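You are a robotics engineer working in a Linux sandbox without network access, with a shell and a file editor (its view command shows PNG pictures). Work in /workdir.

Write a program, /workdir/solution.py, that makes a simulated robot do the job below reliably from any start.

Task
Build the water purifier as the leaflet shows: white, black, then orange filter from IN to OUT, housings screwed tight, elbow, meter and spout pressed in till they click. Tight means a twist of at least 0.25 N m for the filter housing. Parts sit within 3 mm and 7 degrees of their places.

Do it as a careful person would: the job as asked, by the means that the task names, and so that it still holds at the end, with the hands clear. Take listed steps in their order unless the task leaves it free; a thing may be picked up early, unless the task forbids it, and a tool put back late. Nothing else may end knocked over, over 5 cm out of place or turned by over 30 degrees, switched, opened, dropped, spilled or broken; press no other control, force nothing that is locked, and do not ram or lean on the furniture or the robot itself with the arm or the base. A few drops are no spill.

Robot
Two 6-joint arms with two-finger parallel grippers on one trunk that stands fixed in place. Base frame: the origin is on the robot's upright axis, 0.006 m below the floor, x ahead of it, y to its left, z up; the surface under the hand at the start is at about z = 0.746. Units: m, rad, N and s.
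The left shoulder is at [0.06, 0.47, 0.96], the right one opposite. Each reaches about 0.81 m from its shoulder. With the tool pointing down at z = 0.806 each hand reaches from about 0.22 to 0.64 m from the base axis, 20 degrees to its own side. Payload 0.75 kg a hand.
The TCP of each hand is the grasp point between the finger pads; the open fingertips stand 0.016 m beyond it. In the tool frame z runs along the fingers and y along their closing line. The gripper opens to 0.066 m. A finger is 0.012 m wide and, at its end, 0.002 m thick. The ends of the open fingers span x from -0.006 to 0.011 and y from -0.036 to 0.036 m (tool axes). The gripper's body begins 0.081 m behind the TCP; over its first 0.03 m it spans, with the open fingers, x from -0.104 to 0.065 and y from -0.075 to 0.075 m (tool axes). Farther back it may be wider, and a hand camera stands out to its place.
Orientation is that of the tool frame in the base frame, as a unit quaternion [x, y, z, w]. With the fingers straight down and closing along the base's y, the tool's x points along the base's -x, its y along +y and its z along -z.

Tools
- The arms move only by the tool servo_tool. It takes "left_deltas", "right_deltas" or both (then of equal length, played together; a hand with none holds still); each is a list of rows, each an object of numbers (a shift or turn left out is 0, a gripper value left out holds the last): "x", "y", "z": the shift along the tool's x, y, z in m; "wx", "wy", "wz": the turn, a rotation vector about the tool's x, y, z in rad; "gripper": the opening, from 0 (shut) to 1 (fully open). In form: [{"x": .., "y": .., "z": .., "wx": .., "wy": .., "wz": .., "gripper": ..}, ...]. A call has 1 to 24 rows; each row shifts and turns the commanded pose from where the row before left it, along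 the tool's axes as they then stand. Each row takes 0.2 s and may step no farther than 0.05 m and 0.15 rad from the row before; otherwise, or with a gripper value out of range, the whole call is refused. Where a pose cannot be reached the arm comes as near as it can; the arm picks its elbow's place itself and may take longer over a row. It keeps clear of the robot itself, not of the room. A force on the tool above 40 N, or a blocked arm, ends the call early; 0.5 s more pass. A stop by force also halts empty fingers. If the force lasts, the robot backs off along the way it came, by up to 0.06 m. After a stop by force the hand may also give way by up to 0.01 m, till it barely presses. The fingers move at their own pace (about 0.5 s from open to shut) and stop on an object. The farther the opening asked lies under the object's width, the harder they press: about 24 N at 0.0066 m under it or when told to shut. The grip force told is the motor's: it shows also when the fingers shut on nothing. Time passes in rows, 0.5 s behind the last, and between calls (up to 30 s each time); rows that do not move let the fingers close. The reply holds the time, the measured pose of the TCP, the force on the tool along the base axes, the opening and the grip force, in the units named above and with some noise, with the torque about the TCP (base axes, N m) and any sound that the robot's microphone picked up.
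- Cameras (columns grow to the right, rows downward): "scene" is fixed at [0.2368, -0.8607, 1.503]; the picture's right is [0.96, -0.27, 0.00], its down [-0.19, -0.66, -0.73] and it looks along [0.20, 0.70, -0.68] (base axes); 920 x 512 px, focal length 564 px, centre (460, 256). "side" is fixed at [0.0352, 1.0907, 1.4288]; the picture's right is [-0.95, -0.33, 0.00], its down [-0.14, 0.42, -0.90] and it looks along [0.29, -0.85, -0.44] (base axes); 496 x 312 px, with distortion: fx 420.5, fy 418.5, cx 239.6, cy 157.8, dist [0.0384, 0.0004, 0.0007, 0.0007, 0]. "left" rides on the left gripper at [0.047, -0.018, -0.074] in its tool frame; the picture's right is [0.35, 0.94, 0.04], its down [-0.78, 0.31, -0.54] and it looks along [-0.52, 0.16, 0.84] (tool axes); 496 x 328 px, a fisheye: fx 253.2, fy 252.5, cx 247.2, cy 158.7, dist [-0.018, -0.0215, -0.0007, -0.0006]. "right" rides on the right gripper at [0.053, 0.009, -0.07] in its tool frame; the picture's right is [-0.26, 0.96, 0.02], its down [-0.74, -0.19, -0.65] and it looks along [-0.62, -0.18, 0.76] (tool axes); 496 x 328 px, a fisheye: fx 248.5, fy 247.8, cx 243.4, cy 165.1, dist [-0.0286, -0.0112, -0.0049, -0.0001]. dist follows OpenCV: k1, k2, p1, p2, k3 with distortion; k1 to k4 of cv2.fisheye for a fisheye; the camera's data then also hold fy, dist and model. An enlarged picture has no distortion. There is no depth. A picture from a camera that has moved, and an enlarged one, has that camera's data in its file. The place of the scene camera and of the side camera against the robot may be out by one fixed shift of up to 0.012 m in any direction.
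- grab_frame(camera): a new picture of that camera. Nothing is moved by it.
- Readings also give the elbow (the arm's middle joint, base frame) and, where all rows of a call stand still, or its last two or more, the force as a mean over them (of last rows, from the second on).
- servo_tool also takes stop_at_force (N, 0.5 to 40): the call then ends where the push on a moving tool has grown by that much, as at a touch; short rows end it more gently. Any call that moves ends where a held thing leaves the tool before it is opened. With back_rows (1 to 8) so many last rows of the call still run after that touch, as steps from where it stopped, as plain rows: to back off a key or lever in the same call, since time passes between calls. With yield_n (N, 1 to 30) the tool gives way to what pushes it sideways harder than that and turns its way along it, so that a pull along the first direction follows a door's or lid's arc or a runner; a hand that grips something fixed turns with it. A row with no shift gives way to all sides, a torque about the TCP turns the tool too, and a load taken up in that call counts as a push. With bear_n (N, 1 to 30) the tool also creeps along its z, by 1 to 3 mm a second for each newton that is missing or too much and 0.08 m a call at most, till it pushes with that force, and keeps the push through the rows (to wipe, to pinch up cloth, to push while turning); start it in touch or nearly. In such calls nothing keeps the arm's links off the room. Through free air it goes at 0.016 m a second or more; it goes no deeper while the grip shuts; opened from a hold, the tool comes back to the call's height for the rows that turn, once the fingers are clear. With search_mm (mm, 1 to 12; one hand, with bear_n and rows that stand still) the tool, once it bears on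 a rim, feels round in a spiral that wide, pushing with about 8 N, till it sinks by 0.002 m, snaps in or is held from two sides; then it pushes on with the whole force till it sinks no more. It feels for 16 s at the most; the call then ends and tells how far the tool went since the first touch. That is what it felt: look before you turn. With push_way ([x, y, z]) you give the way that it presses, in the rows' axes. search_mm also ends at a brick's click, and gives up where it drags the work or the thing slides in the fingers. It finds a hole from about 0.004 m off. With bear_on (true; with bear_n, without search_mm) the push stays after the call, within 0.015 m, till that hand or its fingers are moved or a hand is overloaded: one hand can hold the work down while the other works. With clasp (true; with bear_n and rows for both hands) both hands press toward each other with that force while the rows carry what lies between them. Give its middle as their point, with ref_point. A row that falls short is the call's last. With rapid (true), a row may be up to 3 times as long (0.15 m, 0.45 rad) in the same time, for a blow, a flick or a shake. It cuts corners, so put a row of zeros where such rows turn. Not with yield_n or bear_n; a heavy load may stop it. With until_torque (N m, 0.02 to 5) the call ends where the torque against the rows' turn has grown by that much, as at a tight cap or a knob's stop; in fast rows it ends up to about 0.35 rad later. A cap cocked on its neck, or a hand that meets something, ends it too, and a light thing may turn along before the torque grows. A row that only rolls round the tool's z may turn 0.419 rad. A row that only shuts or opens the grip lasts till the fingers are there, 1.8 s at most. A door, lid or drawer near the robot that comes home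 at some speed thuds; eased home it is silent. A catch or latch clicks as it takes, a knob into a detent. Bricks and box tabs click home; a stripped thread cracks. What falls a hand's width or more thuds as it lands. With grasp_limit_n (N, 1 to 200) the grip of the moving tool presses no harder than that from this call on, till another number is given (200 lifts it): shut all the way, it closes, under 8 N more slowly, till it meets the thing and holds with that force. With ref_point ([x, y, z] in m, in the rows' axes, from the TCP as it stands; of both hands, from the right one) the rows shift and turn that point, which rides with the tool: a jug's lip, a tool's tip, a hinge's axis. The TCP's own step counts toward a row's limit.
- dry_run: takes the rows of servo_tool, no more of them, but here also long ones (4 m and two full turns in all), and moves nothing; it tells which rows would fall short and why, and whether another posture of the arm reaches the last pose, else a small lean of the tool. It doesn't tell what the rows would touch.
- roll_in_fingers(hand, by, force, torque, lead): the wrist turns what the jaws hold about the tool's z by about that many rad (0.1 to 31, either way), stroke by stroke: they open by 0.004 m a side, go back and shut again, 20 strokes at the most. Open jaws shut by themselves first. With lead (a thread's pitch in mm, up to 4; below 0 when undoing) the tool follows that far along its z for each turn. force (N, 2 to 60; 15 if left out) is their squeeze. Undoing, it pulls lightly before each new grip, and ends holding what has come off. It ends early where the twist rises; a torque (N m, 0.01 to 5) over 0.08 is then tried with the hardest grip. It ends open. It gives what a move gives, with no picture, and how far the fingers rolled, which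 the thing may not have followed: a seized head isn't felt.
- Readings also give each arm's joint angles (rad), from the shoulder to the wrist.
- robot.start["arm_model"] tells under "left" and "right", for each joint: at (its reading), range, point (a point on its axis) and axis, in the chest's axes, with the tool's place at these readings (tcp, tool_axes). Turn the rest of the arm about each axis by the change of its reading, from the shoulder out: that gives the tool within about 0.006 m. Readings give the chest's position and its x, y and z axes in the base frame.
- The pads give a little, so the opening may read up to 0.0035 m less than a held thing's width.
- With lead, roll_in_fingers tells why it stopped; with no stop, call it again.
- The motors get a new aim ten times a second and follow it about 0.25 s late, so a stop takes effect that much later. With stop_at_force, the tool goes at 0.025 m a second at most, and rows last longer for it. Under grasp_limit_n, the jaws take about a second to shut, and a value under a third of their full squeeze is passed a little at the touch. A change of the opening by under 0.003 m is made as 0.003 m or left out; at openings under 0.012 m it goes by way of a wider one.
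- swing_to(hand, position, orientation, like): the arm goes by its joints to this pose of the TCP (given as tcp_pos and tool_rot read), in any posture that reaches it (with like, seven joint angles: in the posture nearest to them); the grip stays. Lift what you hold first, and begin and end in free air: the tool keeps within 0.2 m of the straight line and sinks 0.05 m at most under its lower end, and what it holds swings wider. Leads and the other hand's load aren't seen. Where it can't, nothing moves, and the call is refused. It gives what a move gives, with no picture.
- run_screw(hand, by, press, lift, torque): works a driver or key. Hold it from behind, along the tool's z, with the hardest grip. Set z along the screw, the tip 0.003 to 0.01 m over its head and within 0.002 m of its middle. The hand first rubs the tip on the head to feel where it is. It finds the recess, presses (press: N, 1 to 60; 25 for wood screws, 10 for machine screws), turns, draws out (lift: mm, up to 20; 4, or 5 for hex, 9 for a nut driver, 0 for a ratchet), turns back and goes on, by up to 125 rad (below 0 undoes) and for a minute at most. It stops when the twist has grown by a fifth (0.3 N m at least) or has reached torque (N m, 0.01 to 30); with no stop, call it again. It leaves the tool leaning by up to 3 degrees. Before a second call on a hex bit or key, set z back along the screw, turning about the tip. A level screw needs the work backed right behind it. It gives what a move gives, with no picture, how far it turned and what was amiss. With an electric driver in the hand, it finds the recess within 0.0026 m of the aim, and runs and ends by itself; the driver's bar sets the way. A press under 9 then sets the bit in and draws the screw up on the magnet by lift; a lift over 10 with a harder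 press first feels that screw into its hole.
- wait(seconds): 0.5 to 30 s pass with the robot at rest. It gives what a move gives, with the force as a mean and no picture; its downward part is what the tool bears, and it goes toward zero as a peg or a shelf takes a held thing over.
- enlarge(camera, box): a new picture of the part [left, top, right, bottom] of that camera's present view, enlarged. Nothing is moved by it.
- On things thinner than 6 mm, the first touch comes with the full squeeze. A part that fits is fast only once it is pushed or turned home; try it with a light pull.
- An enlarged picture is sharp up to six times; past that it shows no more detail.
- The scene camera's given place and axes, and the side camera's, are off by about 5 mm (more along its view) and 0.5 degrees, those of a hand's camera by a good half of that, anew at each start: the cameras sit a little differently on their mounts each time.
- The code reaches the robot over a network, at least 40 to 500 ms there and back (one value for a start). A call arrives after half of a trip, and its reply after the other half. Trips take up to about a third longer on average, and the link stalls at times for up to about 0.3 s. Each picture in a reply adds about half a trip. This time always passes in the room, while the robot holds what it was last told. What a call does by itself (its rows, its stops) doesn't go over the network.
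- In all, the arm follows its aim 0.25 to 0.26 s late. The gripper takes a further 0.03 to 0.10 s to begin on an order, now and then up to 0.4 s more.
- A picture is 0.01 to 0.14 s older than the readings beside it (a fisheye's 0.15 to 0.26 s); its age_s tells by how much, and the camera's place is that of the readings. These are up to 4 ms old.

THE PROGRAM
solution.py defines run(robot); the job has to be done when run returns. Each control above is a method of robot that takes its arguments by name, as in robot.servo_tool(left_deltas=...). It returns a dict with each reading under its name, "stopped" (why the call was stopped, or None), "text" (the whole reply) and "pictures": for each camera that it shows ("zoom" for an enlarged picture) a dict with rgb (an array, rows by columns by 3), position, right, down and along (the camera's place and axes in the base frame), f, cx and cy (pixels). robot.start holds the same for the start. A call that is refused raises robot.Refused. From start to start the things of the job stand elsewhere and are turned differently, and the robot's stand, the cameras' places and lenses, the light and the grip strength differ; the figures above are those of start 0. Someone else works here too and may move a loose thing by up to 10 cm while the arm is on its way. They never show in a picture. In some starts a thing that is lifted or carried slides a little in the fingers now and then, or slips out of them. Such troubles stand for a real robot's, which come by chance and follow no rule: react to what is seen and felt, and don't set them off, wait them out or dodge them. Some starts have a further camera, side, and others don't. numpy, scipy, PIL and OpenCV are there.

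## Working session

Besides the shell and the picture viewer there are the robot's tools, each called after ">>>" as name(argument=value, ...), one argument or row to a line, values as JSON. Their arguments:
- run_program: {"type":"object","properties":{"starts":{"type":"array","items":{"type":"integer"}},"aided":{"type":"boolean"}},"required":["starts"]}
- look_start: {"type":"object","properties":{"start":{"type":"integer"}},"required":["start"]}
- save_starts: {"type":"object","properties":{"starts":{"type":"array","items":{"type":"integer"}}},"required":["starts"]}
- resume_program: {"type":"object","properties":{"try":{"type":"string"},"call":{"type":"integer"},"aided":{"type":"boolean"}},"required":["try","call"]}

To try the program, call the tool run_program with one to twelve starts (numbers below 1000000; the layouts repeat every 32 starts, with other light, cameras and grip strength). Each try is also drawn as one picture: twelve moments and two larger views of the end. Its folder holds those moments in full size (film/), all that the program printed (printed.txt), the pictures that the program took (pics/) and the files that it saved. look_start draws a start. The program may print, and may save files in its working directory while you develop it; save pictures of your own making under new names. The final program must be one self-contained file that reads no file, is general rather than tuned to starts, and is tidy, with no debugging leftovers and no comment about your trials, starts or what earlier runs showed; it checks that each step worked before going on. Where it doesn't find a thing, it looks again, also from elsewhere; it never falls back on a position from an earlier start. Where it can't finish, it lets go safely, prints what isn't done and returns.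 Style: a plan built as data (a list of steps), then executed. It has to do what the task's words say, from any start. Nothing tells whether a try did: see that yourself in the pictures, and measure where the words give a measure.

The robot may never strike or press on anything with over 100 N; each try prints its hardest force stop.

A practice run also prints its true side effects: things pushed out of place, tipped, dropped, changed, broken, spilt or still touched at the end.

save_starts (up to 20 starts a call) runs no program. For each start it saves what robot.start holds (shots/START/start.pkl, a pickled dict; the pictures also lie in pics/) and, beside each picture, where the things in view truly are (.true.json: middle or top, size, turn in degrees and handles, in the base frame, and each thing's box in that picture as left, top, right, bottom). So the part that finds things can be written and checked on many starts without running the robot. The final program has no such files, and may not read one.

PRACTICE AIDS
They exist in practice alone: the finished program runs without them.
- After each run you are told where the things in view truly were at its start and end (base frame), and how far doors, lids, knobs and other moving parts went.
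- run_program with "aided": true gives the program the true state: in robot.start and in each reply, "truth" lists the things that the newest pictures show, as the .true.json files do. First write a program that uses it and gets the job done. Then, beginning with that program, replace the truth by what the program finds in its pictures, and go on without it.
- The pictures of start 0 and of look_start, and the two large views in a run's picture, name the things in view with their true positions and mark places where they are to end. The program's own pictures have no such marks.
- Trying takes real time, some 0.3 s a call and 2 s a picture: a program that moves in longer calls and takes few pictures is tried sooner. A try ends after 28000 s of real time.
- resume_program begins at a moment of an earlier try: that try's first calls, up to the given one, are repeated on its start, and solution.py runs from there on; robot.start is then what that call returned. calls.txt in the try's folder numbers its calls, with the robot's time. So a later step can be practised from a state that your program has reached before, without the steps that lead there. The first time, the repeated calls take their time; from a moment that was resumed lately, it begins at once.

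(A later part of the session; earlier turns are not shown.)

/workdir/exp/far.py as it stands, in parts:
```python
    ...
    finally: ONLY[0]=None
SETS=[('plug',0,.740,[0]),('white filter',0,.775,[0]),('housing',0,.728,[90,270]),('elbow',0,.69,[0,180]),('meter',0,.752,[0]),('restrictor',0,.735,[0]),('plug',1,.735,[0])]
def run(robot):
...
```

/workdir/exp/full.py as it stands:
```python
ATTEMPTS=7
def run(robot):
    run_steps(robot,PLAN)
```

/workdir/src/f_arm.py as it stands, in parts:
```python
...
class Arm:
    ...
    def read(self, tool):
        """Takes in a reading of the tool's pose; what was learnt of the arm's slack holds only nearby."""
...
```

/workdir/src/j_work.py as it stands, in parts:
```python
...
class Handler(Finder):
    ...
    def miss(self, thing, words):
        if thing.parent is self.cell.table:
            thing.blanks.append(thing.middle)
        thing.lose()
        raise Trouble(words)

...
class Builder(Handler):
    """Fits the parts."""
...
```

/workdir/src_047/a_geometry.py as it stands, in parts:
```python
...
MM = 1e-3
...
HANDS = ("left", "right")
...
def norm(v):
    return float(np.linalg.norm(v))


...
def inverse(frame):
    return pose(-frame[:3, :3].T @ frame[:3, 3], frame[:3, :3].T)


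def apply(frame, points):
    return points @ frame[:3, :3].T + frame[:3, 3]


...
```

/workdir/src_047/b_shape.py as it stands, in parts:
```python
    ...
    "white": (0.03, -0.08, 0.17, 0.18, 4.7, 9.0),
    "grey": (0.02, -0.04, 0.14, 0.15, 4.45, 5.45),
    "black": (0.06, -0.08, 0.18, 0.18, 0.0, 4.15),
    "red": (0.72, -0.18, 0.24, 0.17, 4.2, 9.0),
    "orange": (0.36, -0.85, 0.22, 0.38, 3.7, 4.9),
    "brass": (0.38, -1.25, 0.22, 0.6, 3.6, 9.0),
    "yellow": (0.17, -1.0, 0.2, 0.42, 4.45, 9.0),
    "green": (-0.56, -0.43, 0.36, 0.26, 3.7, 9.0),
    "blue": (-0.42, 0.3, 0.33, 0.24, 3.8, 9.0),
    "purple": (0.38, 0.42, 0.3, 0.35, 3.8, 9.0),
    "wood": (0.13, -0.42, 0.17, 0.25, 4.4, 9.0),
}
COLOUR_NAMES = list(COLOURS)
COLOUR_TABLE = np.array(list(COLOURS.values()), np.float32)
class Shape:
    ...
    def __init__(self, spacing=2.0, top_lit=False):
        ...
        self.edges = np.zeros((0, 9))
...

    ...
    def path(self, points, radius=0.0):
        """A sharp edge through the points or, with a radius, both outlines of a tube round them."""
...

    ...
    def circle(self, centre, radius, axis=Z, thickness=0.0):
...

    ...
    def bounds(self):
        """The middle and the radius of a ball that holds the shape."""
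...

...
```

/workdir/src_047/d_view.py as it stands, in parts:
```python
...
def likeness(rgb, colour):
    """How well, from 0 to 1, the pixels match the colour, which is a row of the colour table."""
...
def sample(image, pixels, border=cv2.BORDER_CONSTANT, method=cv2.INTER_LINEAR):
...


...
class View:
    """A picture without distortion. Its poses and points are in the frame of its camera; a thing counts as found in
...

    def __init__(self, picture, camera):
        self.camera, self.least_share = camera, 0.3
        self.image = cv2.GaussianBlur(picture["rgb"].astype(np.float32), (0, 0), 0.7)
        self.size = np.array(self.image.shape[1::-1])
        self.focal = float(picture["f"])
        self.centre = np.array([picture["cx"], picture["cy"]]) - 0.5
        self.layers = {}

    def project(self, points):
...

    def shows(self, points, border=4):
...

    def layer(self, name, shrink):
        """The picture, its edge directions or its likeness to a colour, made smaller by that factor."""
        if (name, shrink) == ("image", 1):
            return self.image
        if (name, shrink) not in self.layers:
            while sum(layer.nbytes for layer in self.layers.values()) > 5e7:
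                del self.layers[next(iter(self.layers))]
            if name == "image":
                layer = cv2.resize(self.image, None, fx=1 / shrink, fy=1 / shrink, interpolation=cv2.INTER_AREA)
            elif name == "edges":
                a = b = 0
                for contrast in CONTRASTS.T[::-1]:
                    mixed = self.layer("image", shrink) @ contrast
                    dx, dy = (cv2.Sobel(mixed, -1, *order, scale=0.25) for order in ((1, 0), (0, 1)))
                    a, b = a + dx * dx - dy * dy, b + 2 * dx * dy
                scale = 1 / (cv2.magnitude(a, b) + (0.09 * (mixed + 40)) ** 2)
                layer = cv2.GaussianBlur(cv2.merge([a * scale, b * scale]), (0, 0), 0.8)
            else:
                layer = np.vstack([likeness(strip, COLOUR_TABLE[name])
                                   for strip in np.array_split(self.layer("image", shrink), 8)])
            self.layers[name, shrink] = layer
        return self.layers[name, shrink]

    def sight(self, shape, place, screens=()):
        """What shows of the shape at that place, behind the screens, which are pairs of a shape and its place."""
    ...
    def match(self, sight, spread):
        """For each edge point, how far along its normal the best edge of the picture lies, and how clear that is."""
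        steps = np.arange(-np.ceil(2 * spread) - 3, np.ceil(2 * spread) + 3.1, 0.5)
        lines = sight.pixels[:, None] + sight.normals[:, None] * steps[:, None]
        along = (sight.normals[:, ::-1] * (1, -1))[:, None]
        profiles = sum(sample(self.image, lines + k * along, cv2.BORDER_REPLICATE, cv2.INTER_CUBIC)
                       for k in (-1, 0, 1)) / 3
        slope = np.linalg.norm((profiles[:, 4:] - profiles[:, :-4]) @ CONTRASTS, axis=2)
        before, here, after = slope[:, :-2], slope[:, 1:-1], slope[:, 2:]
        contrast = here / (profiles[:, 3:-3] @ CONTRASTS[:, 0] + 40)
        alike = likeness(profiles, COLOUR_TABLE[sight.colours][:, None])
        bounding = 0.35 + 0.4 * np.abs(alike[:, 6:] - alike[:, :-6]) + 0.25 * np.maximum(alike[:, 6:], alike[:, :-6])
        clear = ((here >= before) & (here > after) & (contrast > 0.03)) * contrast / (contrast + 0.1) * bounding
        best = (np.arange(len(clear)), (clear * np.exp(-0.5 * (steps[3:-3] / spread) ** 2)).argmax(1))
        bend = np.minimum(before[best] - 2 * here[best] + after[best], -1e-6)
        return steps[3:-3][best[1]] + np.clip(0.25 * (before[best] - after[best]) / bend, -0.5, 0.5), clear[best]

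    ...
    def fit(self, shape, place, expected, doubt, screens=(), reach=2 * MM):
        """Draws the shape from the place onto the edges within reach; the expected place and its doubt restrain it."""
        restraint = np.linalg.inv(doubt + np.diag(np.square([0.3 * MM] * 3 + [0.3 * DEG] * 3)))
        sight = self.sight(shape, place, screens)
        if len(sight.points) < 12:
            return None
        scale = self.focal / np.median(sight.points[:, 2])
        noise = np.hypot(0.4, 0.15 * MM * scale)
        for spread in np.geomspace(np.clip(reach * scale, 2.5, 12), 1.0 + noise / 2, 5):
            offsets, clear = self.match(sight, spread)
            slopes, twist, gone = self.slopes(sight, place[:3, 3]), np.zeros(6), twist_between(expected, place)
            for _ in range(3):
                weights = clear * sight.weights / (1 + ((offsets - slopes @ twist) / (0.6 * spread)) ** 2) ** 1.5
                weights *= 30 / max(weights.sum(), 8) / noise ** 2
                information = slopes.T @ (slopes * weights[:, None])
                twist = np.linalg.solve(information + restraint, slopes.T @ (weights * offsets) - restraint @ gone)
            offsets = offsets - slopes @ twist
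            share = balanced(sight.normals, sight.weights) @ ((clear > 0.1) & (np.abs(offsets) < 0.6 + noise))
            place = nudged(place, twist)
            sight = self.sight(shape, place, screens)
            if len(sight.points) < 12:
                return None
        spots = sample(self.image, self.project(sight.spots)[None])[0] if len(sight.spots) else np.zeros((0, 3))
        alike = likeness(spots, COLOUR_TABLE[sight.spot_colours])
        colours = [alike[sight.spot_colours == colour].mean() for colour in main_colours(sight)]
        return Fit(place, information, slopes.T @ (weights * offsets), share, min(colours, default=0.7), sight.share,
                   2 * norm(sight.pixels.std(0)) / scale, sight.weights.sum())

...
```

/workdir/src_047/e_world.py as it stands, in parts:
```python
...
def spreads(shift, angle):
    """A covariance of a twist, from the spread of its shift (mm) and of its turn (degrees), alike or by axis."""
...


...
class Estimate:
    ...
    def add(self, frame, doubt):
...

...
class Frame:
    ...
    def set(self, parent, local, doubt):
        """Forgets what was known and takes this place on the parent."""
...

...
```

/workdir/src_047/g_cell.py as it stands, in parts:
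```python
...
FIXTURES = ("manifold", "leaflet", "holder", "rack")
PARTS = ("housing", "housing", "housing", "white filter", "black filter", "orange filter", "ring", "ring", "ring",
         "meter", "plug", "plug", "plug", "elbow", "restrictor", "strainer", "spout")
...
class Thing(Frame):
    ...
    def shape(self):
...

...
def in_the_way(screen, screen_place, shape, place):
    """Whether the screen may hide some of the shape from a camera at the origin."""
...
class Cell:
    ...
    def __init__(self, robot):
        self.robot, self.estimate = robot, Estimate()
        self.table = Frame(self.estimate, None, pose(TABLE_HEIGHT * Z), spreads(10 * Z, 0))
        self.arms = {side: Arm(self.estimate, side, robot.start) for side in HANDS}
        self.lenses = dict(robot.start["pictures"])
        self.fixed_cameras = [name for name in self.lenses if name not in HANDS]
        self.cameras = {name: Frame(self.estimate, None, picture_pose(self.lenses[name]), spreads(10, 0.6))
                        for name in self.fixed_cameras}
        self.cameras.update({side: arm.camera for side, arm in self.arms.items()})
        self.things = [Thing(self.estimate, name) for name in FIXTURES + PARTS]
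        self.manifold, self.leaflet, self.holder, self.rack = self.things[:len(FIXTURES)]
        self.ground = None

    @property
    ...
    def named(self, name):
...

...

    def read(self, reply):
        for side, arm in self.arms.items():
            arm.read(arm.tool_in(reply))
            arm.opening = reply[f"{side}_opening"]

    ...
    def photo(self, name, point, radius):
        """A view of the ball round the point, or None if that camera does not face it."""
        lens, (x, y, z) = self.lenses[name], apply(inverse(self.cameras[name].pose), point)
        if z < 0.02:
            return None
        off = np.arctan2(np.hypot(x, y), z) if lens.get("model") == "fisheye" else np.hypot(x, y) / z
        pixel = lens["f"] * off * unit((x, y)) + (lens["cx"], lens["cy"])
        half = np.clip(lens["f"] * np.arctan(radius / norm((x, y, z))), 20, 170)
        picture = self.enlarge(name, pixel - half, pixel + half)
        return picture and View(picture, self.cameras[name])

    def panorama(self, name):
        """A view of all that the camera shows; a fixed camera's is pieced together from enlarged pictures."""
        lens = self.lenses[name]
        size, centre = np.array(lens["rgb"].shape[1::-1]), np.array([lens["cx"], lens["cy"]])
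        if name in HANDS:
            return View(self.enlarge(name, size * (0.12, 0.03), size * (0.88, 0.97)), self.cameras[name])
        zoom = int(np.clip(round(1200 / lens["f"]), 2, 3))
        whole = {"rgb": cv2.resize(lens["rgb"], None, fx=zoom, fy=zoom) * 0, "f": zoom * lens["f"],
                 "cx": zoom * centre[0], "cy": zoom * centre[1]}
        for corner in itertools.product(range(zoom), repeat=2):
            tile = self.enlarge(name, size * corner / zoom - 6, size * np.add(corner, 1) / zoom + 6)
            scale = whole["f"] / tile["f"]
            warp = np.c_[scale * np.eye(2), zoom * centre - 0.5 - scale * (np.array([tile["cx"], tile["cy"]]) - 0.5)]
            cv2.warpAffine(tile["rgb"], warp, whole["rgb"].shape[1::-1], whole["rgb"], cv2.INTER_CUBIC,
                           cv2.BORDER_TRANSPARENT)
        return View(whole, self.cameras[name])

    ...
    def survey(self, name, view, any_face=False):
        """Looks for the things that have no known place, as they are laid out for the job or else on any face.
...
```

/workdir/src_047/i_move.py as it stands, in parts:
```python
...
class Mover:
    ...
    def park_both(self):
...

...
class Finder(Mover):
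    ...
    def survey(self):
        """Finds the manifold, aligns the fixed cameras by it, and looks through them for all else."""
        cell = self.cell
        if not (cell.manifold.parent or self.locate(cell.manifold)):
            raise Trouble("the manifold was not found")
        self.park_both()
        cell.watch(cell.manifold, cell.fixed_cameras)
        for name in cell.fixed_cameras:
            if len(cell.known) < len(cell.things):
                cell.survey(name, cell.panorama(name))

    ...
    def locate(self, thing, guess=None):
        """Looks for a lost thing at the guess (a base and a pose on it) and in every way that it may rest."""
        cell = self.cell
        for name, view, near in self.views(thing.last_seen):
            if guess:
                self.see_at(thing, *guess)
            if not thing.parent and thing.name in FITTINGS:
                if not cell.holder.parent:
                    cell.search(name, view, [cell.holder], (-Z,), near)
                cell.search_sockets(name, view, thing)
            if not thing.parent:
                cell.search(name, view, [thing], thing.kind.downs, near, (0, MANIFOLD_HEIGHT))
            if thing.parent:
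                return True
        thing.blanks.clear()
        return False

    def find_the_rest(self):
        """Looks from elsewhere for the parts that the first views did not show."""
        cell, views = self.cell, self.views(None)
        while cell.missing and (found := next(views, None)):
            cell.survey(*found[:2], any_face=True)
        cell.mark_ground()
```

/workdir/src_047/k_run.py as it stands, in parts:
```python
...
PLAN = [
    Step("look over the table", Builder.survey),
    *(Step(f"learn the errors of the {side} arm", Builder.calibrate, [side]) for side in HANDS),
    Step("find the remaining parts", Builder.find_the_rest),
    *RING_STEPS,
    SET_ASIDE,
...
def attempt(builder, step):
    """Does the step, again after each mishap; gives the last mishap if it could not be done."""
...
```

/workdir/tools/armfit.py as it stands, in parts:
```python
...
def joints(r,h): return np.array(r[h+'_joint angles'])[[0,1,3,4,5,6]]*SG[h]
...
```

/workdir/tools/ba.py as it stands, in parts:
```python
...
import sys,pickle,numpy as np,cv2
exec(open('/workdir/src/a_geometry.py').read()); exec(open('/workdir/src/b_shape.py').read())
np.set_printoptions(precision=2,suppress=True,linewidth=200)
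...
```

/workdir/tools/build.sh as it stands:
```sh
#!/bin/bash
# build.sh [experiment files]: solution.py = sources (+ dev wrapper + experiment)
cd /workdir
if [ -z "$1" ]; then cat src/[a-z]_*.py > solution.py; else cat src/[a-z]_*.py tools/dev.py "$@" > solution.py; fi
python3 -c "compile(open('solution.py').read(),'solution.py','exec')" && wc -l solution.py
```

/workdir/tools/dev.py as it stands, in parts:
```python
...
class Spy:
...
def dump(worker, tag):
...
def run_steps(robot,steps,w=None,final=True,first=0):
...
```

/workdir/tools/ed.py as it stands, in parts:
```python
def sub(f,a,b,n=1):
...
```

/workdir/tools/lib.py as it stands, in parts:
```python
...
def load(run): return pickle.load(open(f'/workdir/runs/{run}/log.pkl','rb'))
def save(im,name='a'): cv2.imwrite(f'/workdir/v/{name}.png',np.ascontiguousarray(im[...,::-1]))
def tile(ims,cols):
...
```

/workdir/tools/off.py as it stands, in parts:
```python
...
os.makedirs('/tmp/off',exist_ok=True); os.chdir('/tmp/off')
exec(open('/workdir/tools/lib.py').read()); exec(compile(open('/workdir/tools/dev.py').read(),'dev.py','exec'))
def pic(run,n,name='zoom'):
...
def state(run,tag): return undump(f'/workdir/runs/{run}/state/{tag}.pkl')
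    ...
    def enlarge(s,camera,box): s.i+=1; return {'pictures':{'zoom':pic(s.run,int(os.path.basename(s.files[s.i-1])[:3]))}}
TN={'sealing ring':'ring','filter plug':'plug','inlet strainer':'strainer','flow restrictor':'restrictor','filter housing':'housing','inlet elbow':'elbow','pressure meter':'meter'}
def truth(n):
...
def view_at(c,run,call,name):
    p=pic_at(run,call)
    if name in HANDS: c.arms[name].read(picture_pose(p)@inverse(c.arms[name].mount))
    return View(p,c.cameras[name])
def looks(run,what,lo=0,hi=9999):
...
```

View /workdir/v/a.png

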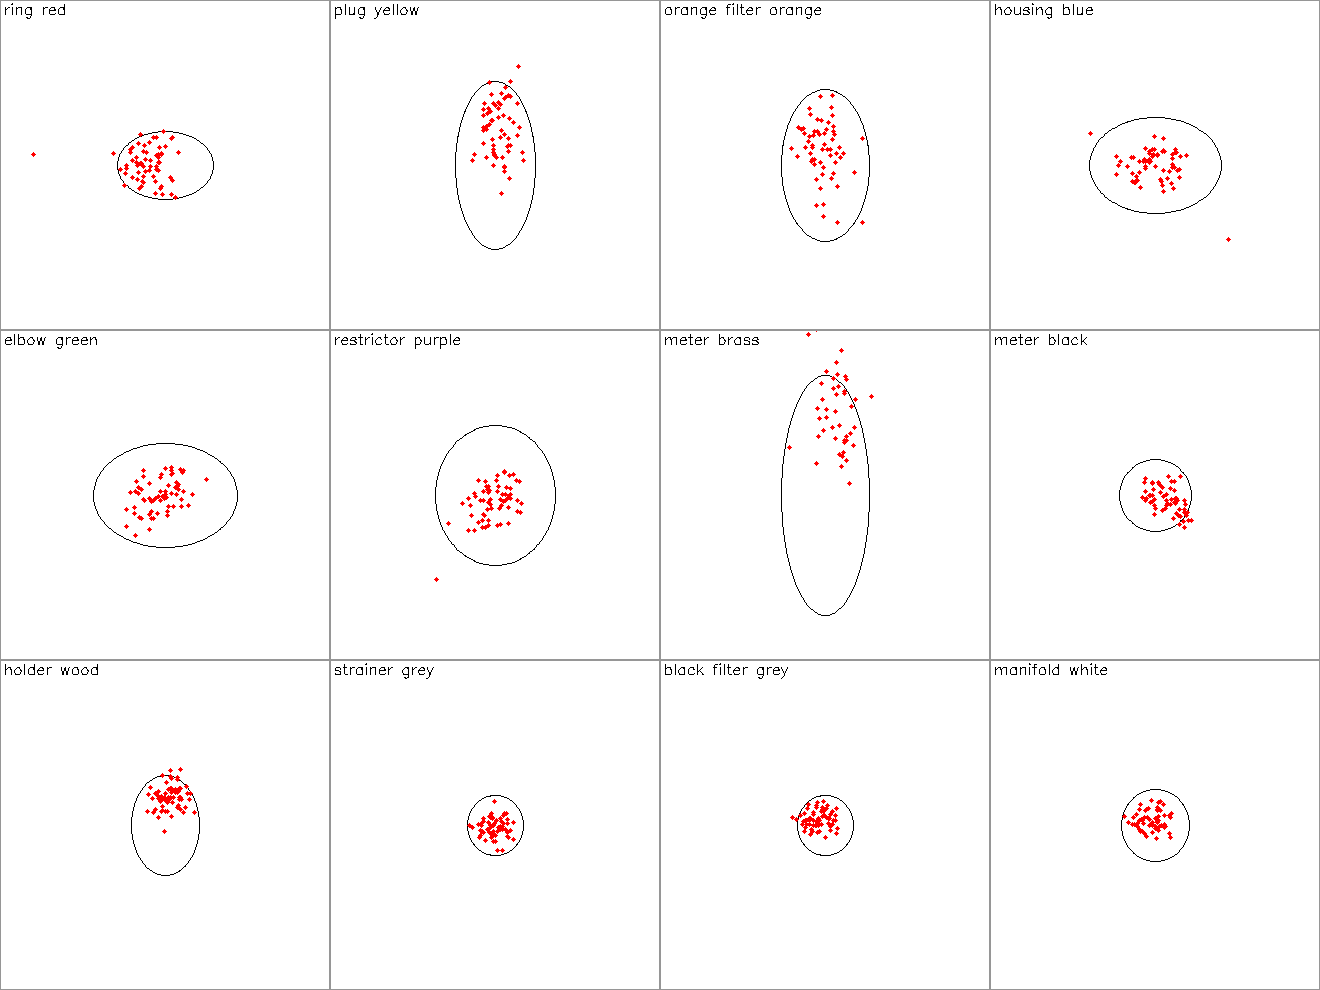

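```bash
cd /workdir && cat > tools/colours2.py <<'EOF'
# colours2.py k: each part's colour in hand and side views, where its shape fits well
exec(open('/workdir/tools/off.py').read())
dlog=lambda *a:None
rows=[]; seen=set(); part=int(sys.argv[1]); tables=[]
for d in sorted(glob.glob('/workdir/runs/0[345]*_start*'),reverse=True):
    run=os.path.basename(d); n=int(run.split('start')[1])
    if n in seen or n%2!=part or not os.path.exists(d+'/state/s3.pkl') or not os.path.exists(d+'/pics/000_scene.png'): continue
    try: w=state(run,'s3'); moves=pickle.load(open(d+'/moves.pkl','rb'))
    except Exception as e: continue
    c=w.cell; seen.add(n)
    try: end=[int(l.split()[0]) for l in open(d+'/log.txt') if 'STEP 3 ' in l][0]
    except Exception: continue
    jobs=[(k,s,None) for k,s in looks(run,'manifold',0,end)]; jobs=jobs[:2]+jobs[2::3]
    last=None
    for l in open(d+'/log.txt'):
        x=l.split()
        if len(x)>4 and x[2]=='see' and x[3] in HANDS: last=(int(x[0]),x[3],x[4])
        if len(x)>3 and x[2]=='CLOSED' and last: jobs.append(last); last=None
    for k,s,name in jobs:
        try:
            if s in HANDS: c.arms[s].joints.read=[m for m in moves if m['call']<=k and m['side']==s][-1]['q']
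            v=view_at(c,run,k,s)
        except Exception: continue
        if not name: tables.append((n,s,v.image[::12,::12].reshape(-1,3)))
        for t in c.known:
            if name and not t.name.startswith(name): continue
            e=inverse(v.camera.pose)@t.pose
            if not len(t.shape.spots) or not v.shows(apply(e,t.shape.bounds[0])): continue
            scr=[(o.shape,inverse(v.camera.pose)@o.pose) for o in c.known if o is not t]; scr=[x for x in scr if in_the_way(*x,t.shape,e)]
            f=v.fit(t.shape,e,e,spreads(1.5,1),scr,.003)
            if not f or f.edge_share<.75: continue
            sg=v.sight(t.shape,f.pose,scr)
            if not len(sg.spots): continue
            px=sample(v.image,v.project(sg.spots)[None])[0]
            for col in set(sg.spot_colours): rows.append((n,'close' if name else 'hand' if s in HANDS else s,t.name,COLOUR_NAMES[col],px[sg.spot_colours==col]))
pickle.dump((rows,tables),open('/tmp/off/col2_%d.pkl'%part,'wb')); print(len(seen),len(rows))
EOF
(timeout 550 python tools/colours2.py 0 & timeout 550 python tools/colours2.py 1; wait)
cat > tools/colplot.py <<'EOF'
exec(open('/workdir/tools/lib.py').read())
import collections
rows=[];tables=[]
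for k in (0,1): a,b=pickle.load(open('/tmp/off/col2_%d.pkl'%k,'rb')); rows+=a; tables+=b
D=collections.defaultdict(lambda:collections.defaultdict(list))
for n,cam,t,c,px in rows: D[t,c][n,cam].append(px)
def g(px): L=np.log(px+12); return np.c_[L[:,0]-L[:,1],L[:,2]-L[:,1],np.log(px.mean(1)+12)]
f=lambda px:np.median(g(px),0)
BG=np.vstack([t[2] for t in tables]); bg=g(BG[::40])
keys=[('ring','red'),('plug','yellow'),('orange filter','orange'),('housing','blue'),('elbow','green'),('restrictor','purple'),('meter','brass'),('meter','black'),('holder','wood'),('strainer','grey'),('black filter','grey'),('white filter','white')]
ims=[]; C={'scene':(255,0,0),'side':(255,160,0),'hand':(0,160,0),'close':(0,0,255)}
for k in keys:
    im=np.full((330,330,3),255,np.uint8); col=COLOUR_TABLE[COLOUR_NAMES.index(k[1])]; S=200
    P=lambda a:(int(165+S*(a[0]-col[0])),int(165-S*(a[1]-col[1])))
    for a in bg[(bg[:,2]>col[4]-.1)&(bg[:,2]<col[5]+.1)]: cv2.circle(im,P(a),0,(190,190,190),-1)
    cv2.ellipse(im,(165,165),(int(S*col[2]),int(S*col[3])),0,0,360,(0,0,0))
    for (n,cam),p in D[k].items(): cv2.circle(im,P(f(np.vstack(p))),2,C[cam],-1)
    cv2.putText(im,' '.join(k),(3,14),0,.5,(0,0,0)); cv2.rectangle(im,(0,0),(329,329),(150,150,150)); ims.append(im)
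    A=np.array([f(np.vstack(p)) for p in D[k].values()]); lk=np.sort([likeness(np.vstack(p),col).mean() for p in D[k].values()])
    bl=np.sort([(likeness(t[2],col)>.45).mean() for t in tables])
    print('%-14s%-7s'%k,len(A),'mean',A.mean(0),'sd',A.std(0),'lo',A.min(0),'hi',A.max(0),'like',lk[[0,1,2,len(lk)//2]],'bg',bl[[len(bl)//2,-len(bl)//20,-1]])
save(tile(ims,4))
EOF
python tools/colplot.py
```

```text
30 3406
35 4089
ring          red     226 mean [ 0.63 -0.19  4.61] sd [0.1  0.09 0.12] lo [ 0.4  -0.44  4.21] hi [0.93 0.04 4.98] like [0.1  0.17 0.24 0.7 ] bg [0.   0.01 0.05]
plug          yellow  239 mean [ 0.18 -0.8   4.96] sd [0.06 0.15 0.13] lo [-0.01 -1.18  4.63] hi [ 0.34 -0.45  5.33] like [0.25 0.29 0.32 0.85] bg [0.   0.01 0.03]
orange filter orange  153 mean [ 0.34 -0.76  4.55] sd [0.07 0.15 0.12] lo [ 0.13 -1.17  4.24] hi [ 0.55 -0.46  4.84] like [0.4  0.4  0.42 0.86] bg [0.   0.03 0.2 ]
housing       blue    239 mean [-0.39  0.31  4.57] sd [0.1  0.08 0.16] lo [-0.72  0.15  3.94] hi [-0.11  0.54  4.93] like [0.46 0.51 0.52 0.83] bg [0.02 0.04 0.07]
elbow         green   157 mean [-0.57 -0.46  4.49] sd [0.13 0.09 0.14] lo [-0.97 -0.75  4.16] hi [-0.25 -0.24  4.81] like [0.32 0.36 0.42 0.79] bg [0.   0.   0.01]
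restrictor    purple  196 mean [0.36 0.36 4.46] sd [0.09 0.12 0.18] lo [0.07 0.05 4.03] hi [0.58 0.62 5.08] like [0.37 0.41 0.41 0.89] bg [0. 0. 0.]
meter         brass   117 mean [ 0.41 -0.75  3.88] sd [0.08 0.25 0.2 ] lo [ 0.19 -1.26  3.44] hi [ 0.57 -0.29  4.8 ] like [0.11 0.14 0.15 0.53] bg [0.   0.01 0.02]
meter         black   160 mean [ 0.12 -0.11  3.73] sd [0.07 0.07 0.22] lo [-0.11 -0.28  3.19] hi [0.31 0.15 4.47] like [0.07 0.13 0.2  0.74] bg [0.31 0.41 0.48]
holder        wood    158 mean [ 0.15 -0.27  4.86] sd [0.05 0.07 0.1 ] lo [ 0.02 -0.47  4.5 ] hi [ 0.28 -0.1   5.17] like [0.29 0.3  0.34 0.79] bg [0.18 0.45 0.63]
strainer      grey    177 mean [ 0.02 -0.06  5.02] sd [0.06 0.05 0.18] lo [-0.17 -0.21  4.45] hi [0.17 0.12 5.59] like [0.21 0.47 0.49 0.95] bg [0.33 0.48 0.73]
black filter  grey    176 mean [-0.01 -0.02  4.96] sd [0.05 0.04 0.11] lo [-0.19 -0.12  4.48] hi [0.09 0.1  5.23] like [0.15 0.3  0.3  0.96] bg [0.33 0.48 0.73]
white filter  white   166 mean [ 0.04 -0.08  4.95] sd [0.07 0.11 0.12] lo [-0.09 -1.    4.49] hi [0.51 0.06 5.23] like [0.   0.   0.67 0.96] bg [0.32 0.54 0.78]
```

View /workdir/v/a.png

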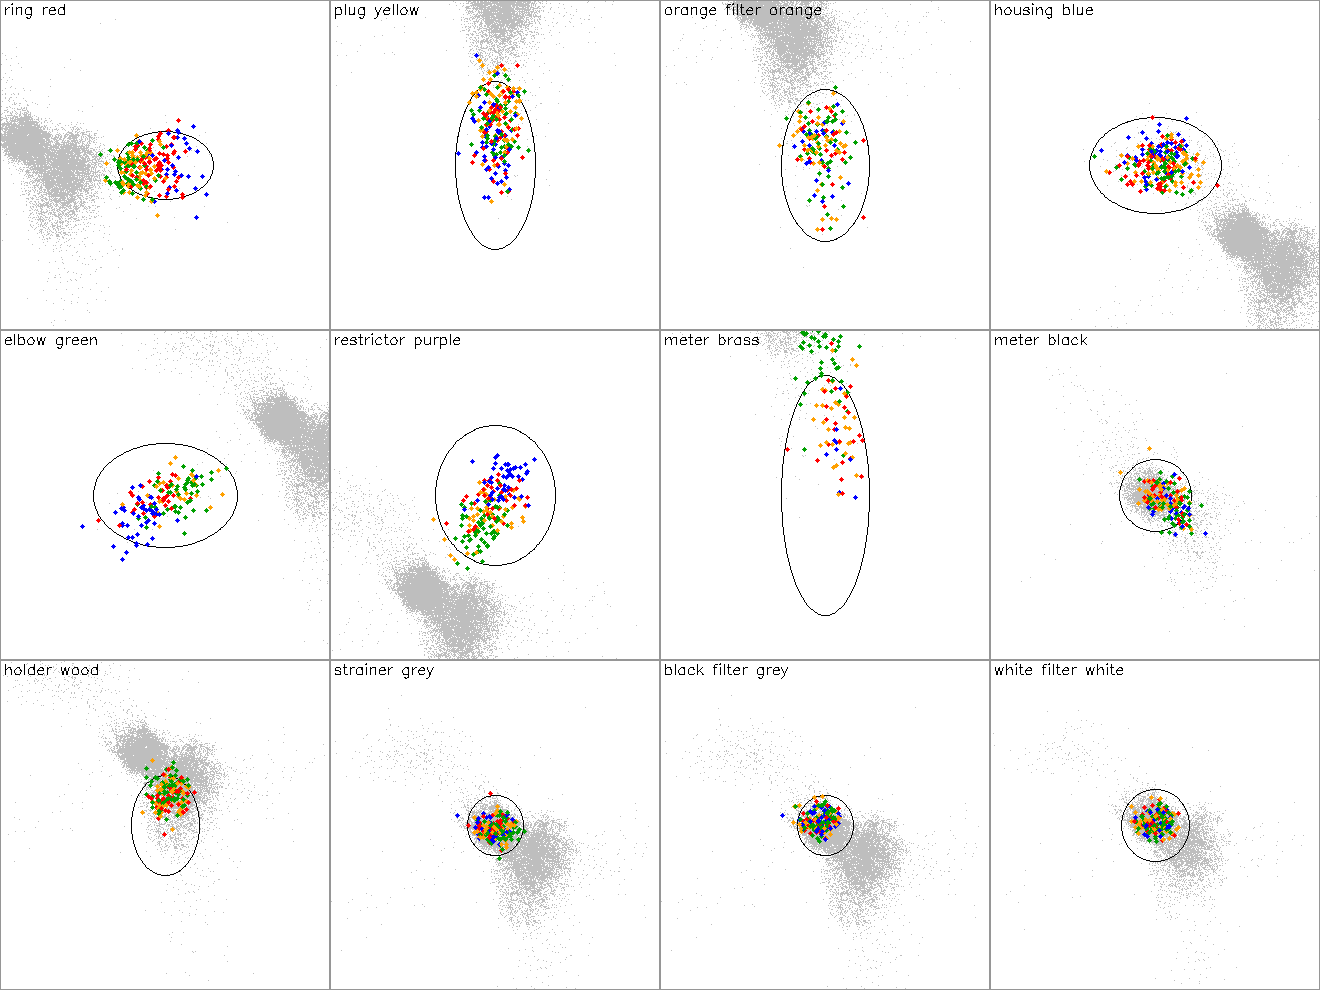

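```bash
cd /workdir && grep -h MISSING runs/0[345]*/log.txt | cut -c12- | sort | uniq -c; rm -rf src_052; cp -r src src_052; cat > /tmp/e.py <<'EOF'
exec(open('/workdir/tools/ed.py').read())
b='src/b_shape.py'
sub(b,'"grey": (0.02, -0.04, 0.14, 0.15,','"grey": (0.0, -0.04, 0.16, 0.16,')
sub(b,'"black": (0.06, -0.08, 0.18, 0.18,','"black": (0.07, -0.08, 0.19, 0.19,')
sub(b,'"red": (0.72, -0.18, 0.24, 0.17,','"red": (0.72, -0.2, 0.29, 0.31,')
sub(b,'"orange": (0.36, -0.85, 0.22, 0.38,','"orange": (0.36, -0.87, 0.24, 0.42,')
sub(b,'"brass": (0.38, -1.25, 0.22, 0.6,','"brass": (0.4, -1.2, 0.24, 0.65,')
sub(b,'"yellow": (0.17, -1.0, 0.2, 0.42,','"yellow": (0.18, -0.96, 0.21, 0.47,')
sub(b,'"green": (-0.56, -0.43, 0.36, 0.26,','"green": (-0.6, -0.46, 0.41, 0.31,')
sub(b,'"wood": (0.13, -0.42, 0.17, 0.25,','"wood": (0.15, -0.35, 0.18, 0.27,')
d='src/d_view.py'
sub(d,'''    def __init__(self, picture, camera):
        self.camera, self.least_share = camera, 0.3''','''    def __init__(self, picture, camera, palette):
        self.camera, self.palette, self.least_share = camera, palette, 0.3''')
sub(d,'COLOUR_TABLE[name]','self.palette[name]')
sub(d,'COLOUR_TABLE[sight.colours]','self.palette[sight.colours]')
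sub(d,'COLOUR_TABLE[sight.spot_colours]','self.palette[sight.spot_colours]')
g='src/g_cell.py'
sub(g,'        self.ground = None\n','        self.ground, self.palette = None, COLOUR_TABLE.copy()\n')
sub(g,'View(picture, self.cameras[name])','View(picture, self.cameras[name], self.palette)')
sub(g,'size * (0.88, 0.97)), self.cameras[name])','size * (0.88, 0.97)), self.cameras[name], self.palette)')
sub(g,'View(whole, self.cameras[name])','View(whole, self.cameras[name], self.palette)')
sub(g,'''    def read(self, reply):
        for side, arm in self.arms.items():''','''    def widen_colours(self):
        """Lets more shades pass for the colours of the things that were sought in vain."""
        rows = [int(colour) for thing in self.things if not thing.parent for colour in thing.shape.spots[:, 3]]
        self.palette[rows, 2:4] = np.minimum(1.25 * self.palette[rows, 2:4], 1.6 * COLOUR_TABLE[rows, 2:4])

    def read(self, reply):
        for side, arm in self.arms.items():''')
i='src/i_move.py'
sub(i,'''        thing.blanks.clear()
        return False''','''        thing.blanks.clear()
        cell.widen_colours()
        return False''')
sub(i,'''        cell, views = self.cell, self.views(None)
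        while cell.missing and (found := next(views, None)):
            cell.survey(*found[:2], any_face=True)
''','''        cell = self.cell
        for _ in range(3):
            views = self.views(None)
            while cell.missing and (found := next(views, None)):
                cell.survey(*found[:2], any_face=True)
            cell.widen_colours()
''')
EOF
python /tmp/e.py; grep -n "View(" src/*.py tools/off.py; sed -i 's/View(p,c.cameras\[name\])/View(p,c.cameras[name],COLOUR_TABLE)/' tools/off.py; awk 'length>120' src/*.py; cat exp/survey.py; grep -n "leaflet" src/[h-k]*.py
```

```text
      2  MISSING ['meter']
      1  MISSING ['orange filter']
      1  MISSING ['spout']
    105  MISSING []
src/g_cell.py:155:        return picture and View(picture, self.cameras[name], self.palette)
src/g_cell.py:162:            return View(self.enlarge(name, size * (0.12, 0.03), size * (0.88, 0.97)), self.cameras[name], self.palette)
src/g_cell.py:172:        return View(whole, self.cameras[name], self.palette)
tools/off.py:26:    return View(p,c.cameras[name])
def run(robot):
    w = Worker(Spy(robot))
    try:
        for arm in w.cell.arms.values(): w.park(arm)
        dump(w, 'parked')
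        for name in w.cell.fixed_cameras: w.cell.panorama(name)
        w.survey(); dump(w, 'survey'); m = [t.name for t in w.cell.things if not t.parent]
        for side in HANDS: w.calibrate(side)
        dump(w, 'cal'); print('missing', m, [t.name for t in w.cell.things if not t.parent])
    except Exception: traceback.print_exc()
    finish()
```

```bash
cd /workdir && cat > exp/survey.py <<'EOF'
TN={'sealing ring':'ring','filter plug':'plug','inlet strainer':'strainer','flow restrictor':'restrictor','filter housing':'housing','inlet elbow':'elbow','pressure meter':'meter'}
def run(robot):
    w=Builder(Spy(robot)); c=w.cell; miss=lambda:[t.name for t in c.things if not t.parent]
    attempt(w,PLAN[0]); m0=miss()
    run_steps(robot,PLAN[1:4],w,False,1); w.park_both()
    T=robot.grab_frame(camera='scene')['truth']; offs=[]
    for t in T:
        ds=[x.middle-np.array(t['centre']) for x in c.named(TN.get(t['name'],t['name'])) if x.parent]
        if ds: offs.append((t['name'],min(ds,key=norm)))
    mean=np.median([o for _,o in offs],0)
    print('first missing',m0,'then',miss(),'off',[(n,round(norm(o-mean)/MM)) for n,o in offs if norm(o-mean)>.006],'wide',(c.palette!=COLOUR_TABLE).any())
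EOF
tools/build.sh exp/full.py exp/survey.py
```

```text
3009 solution.py
```

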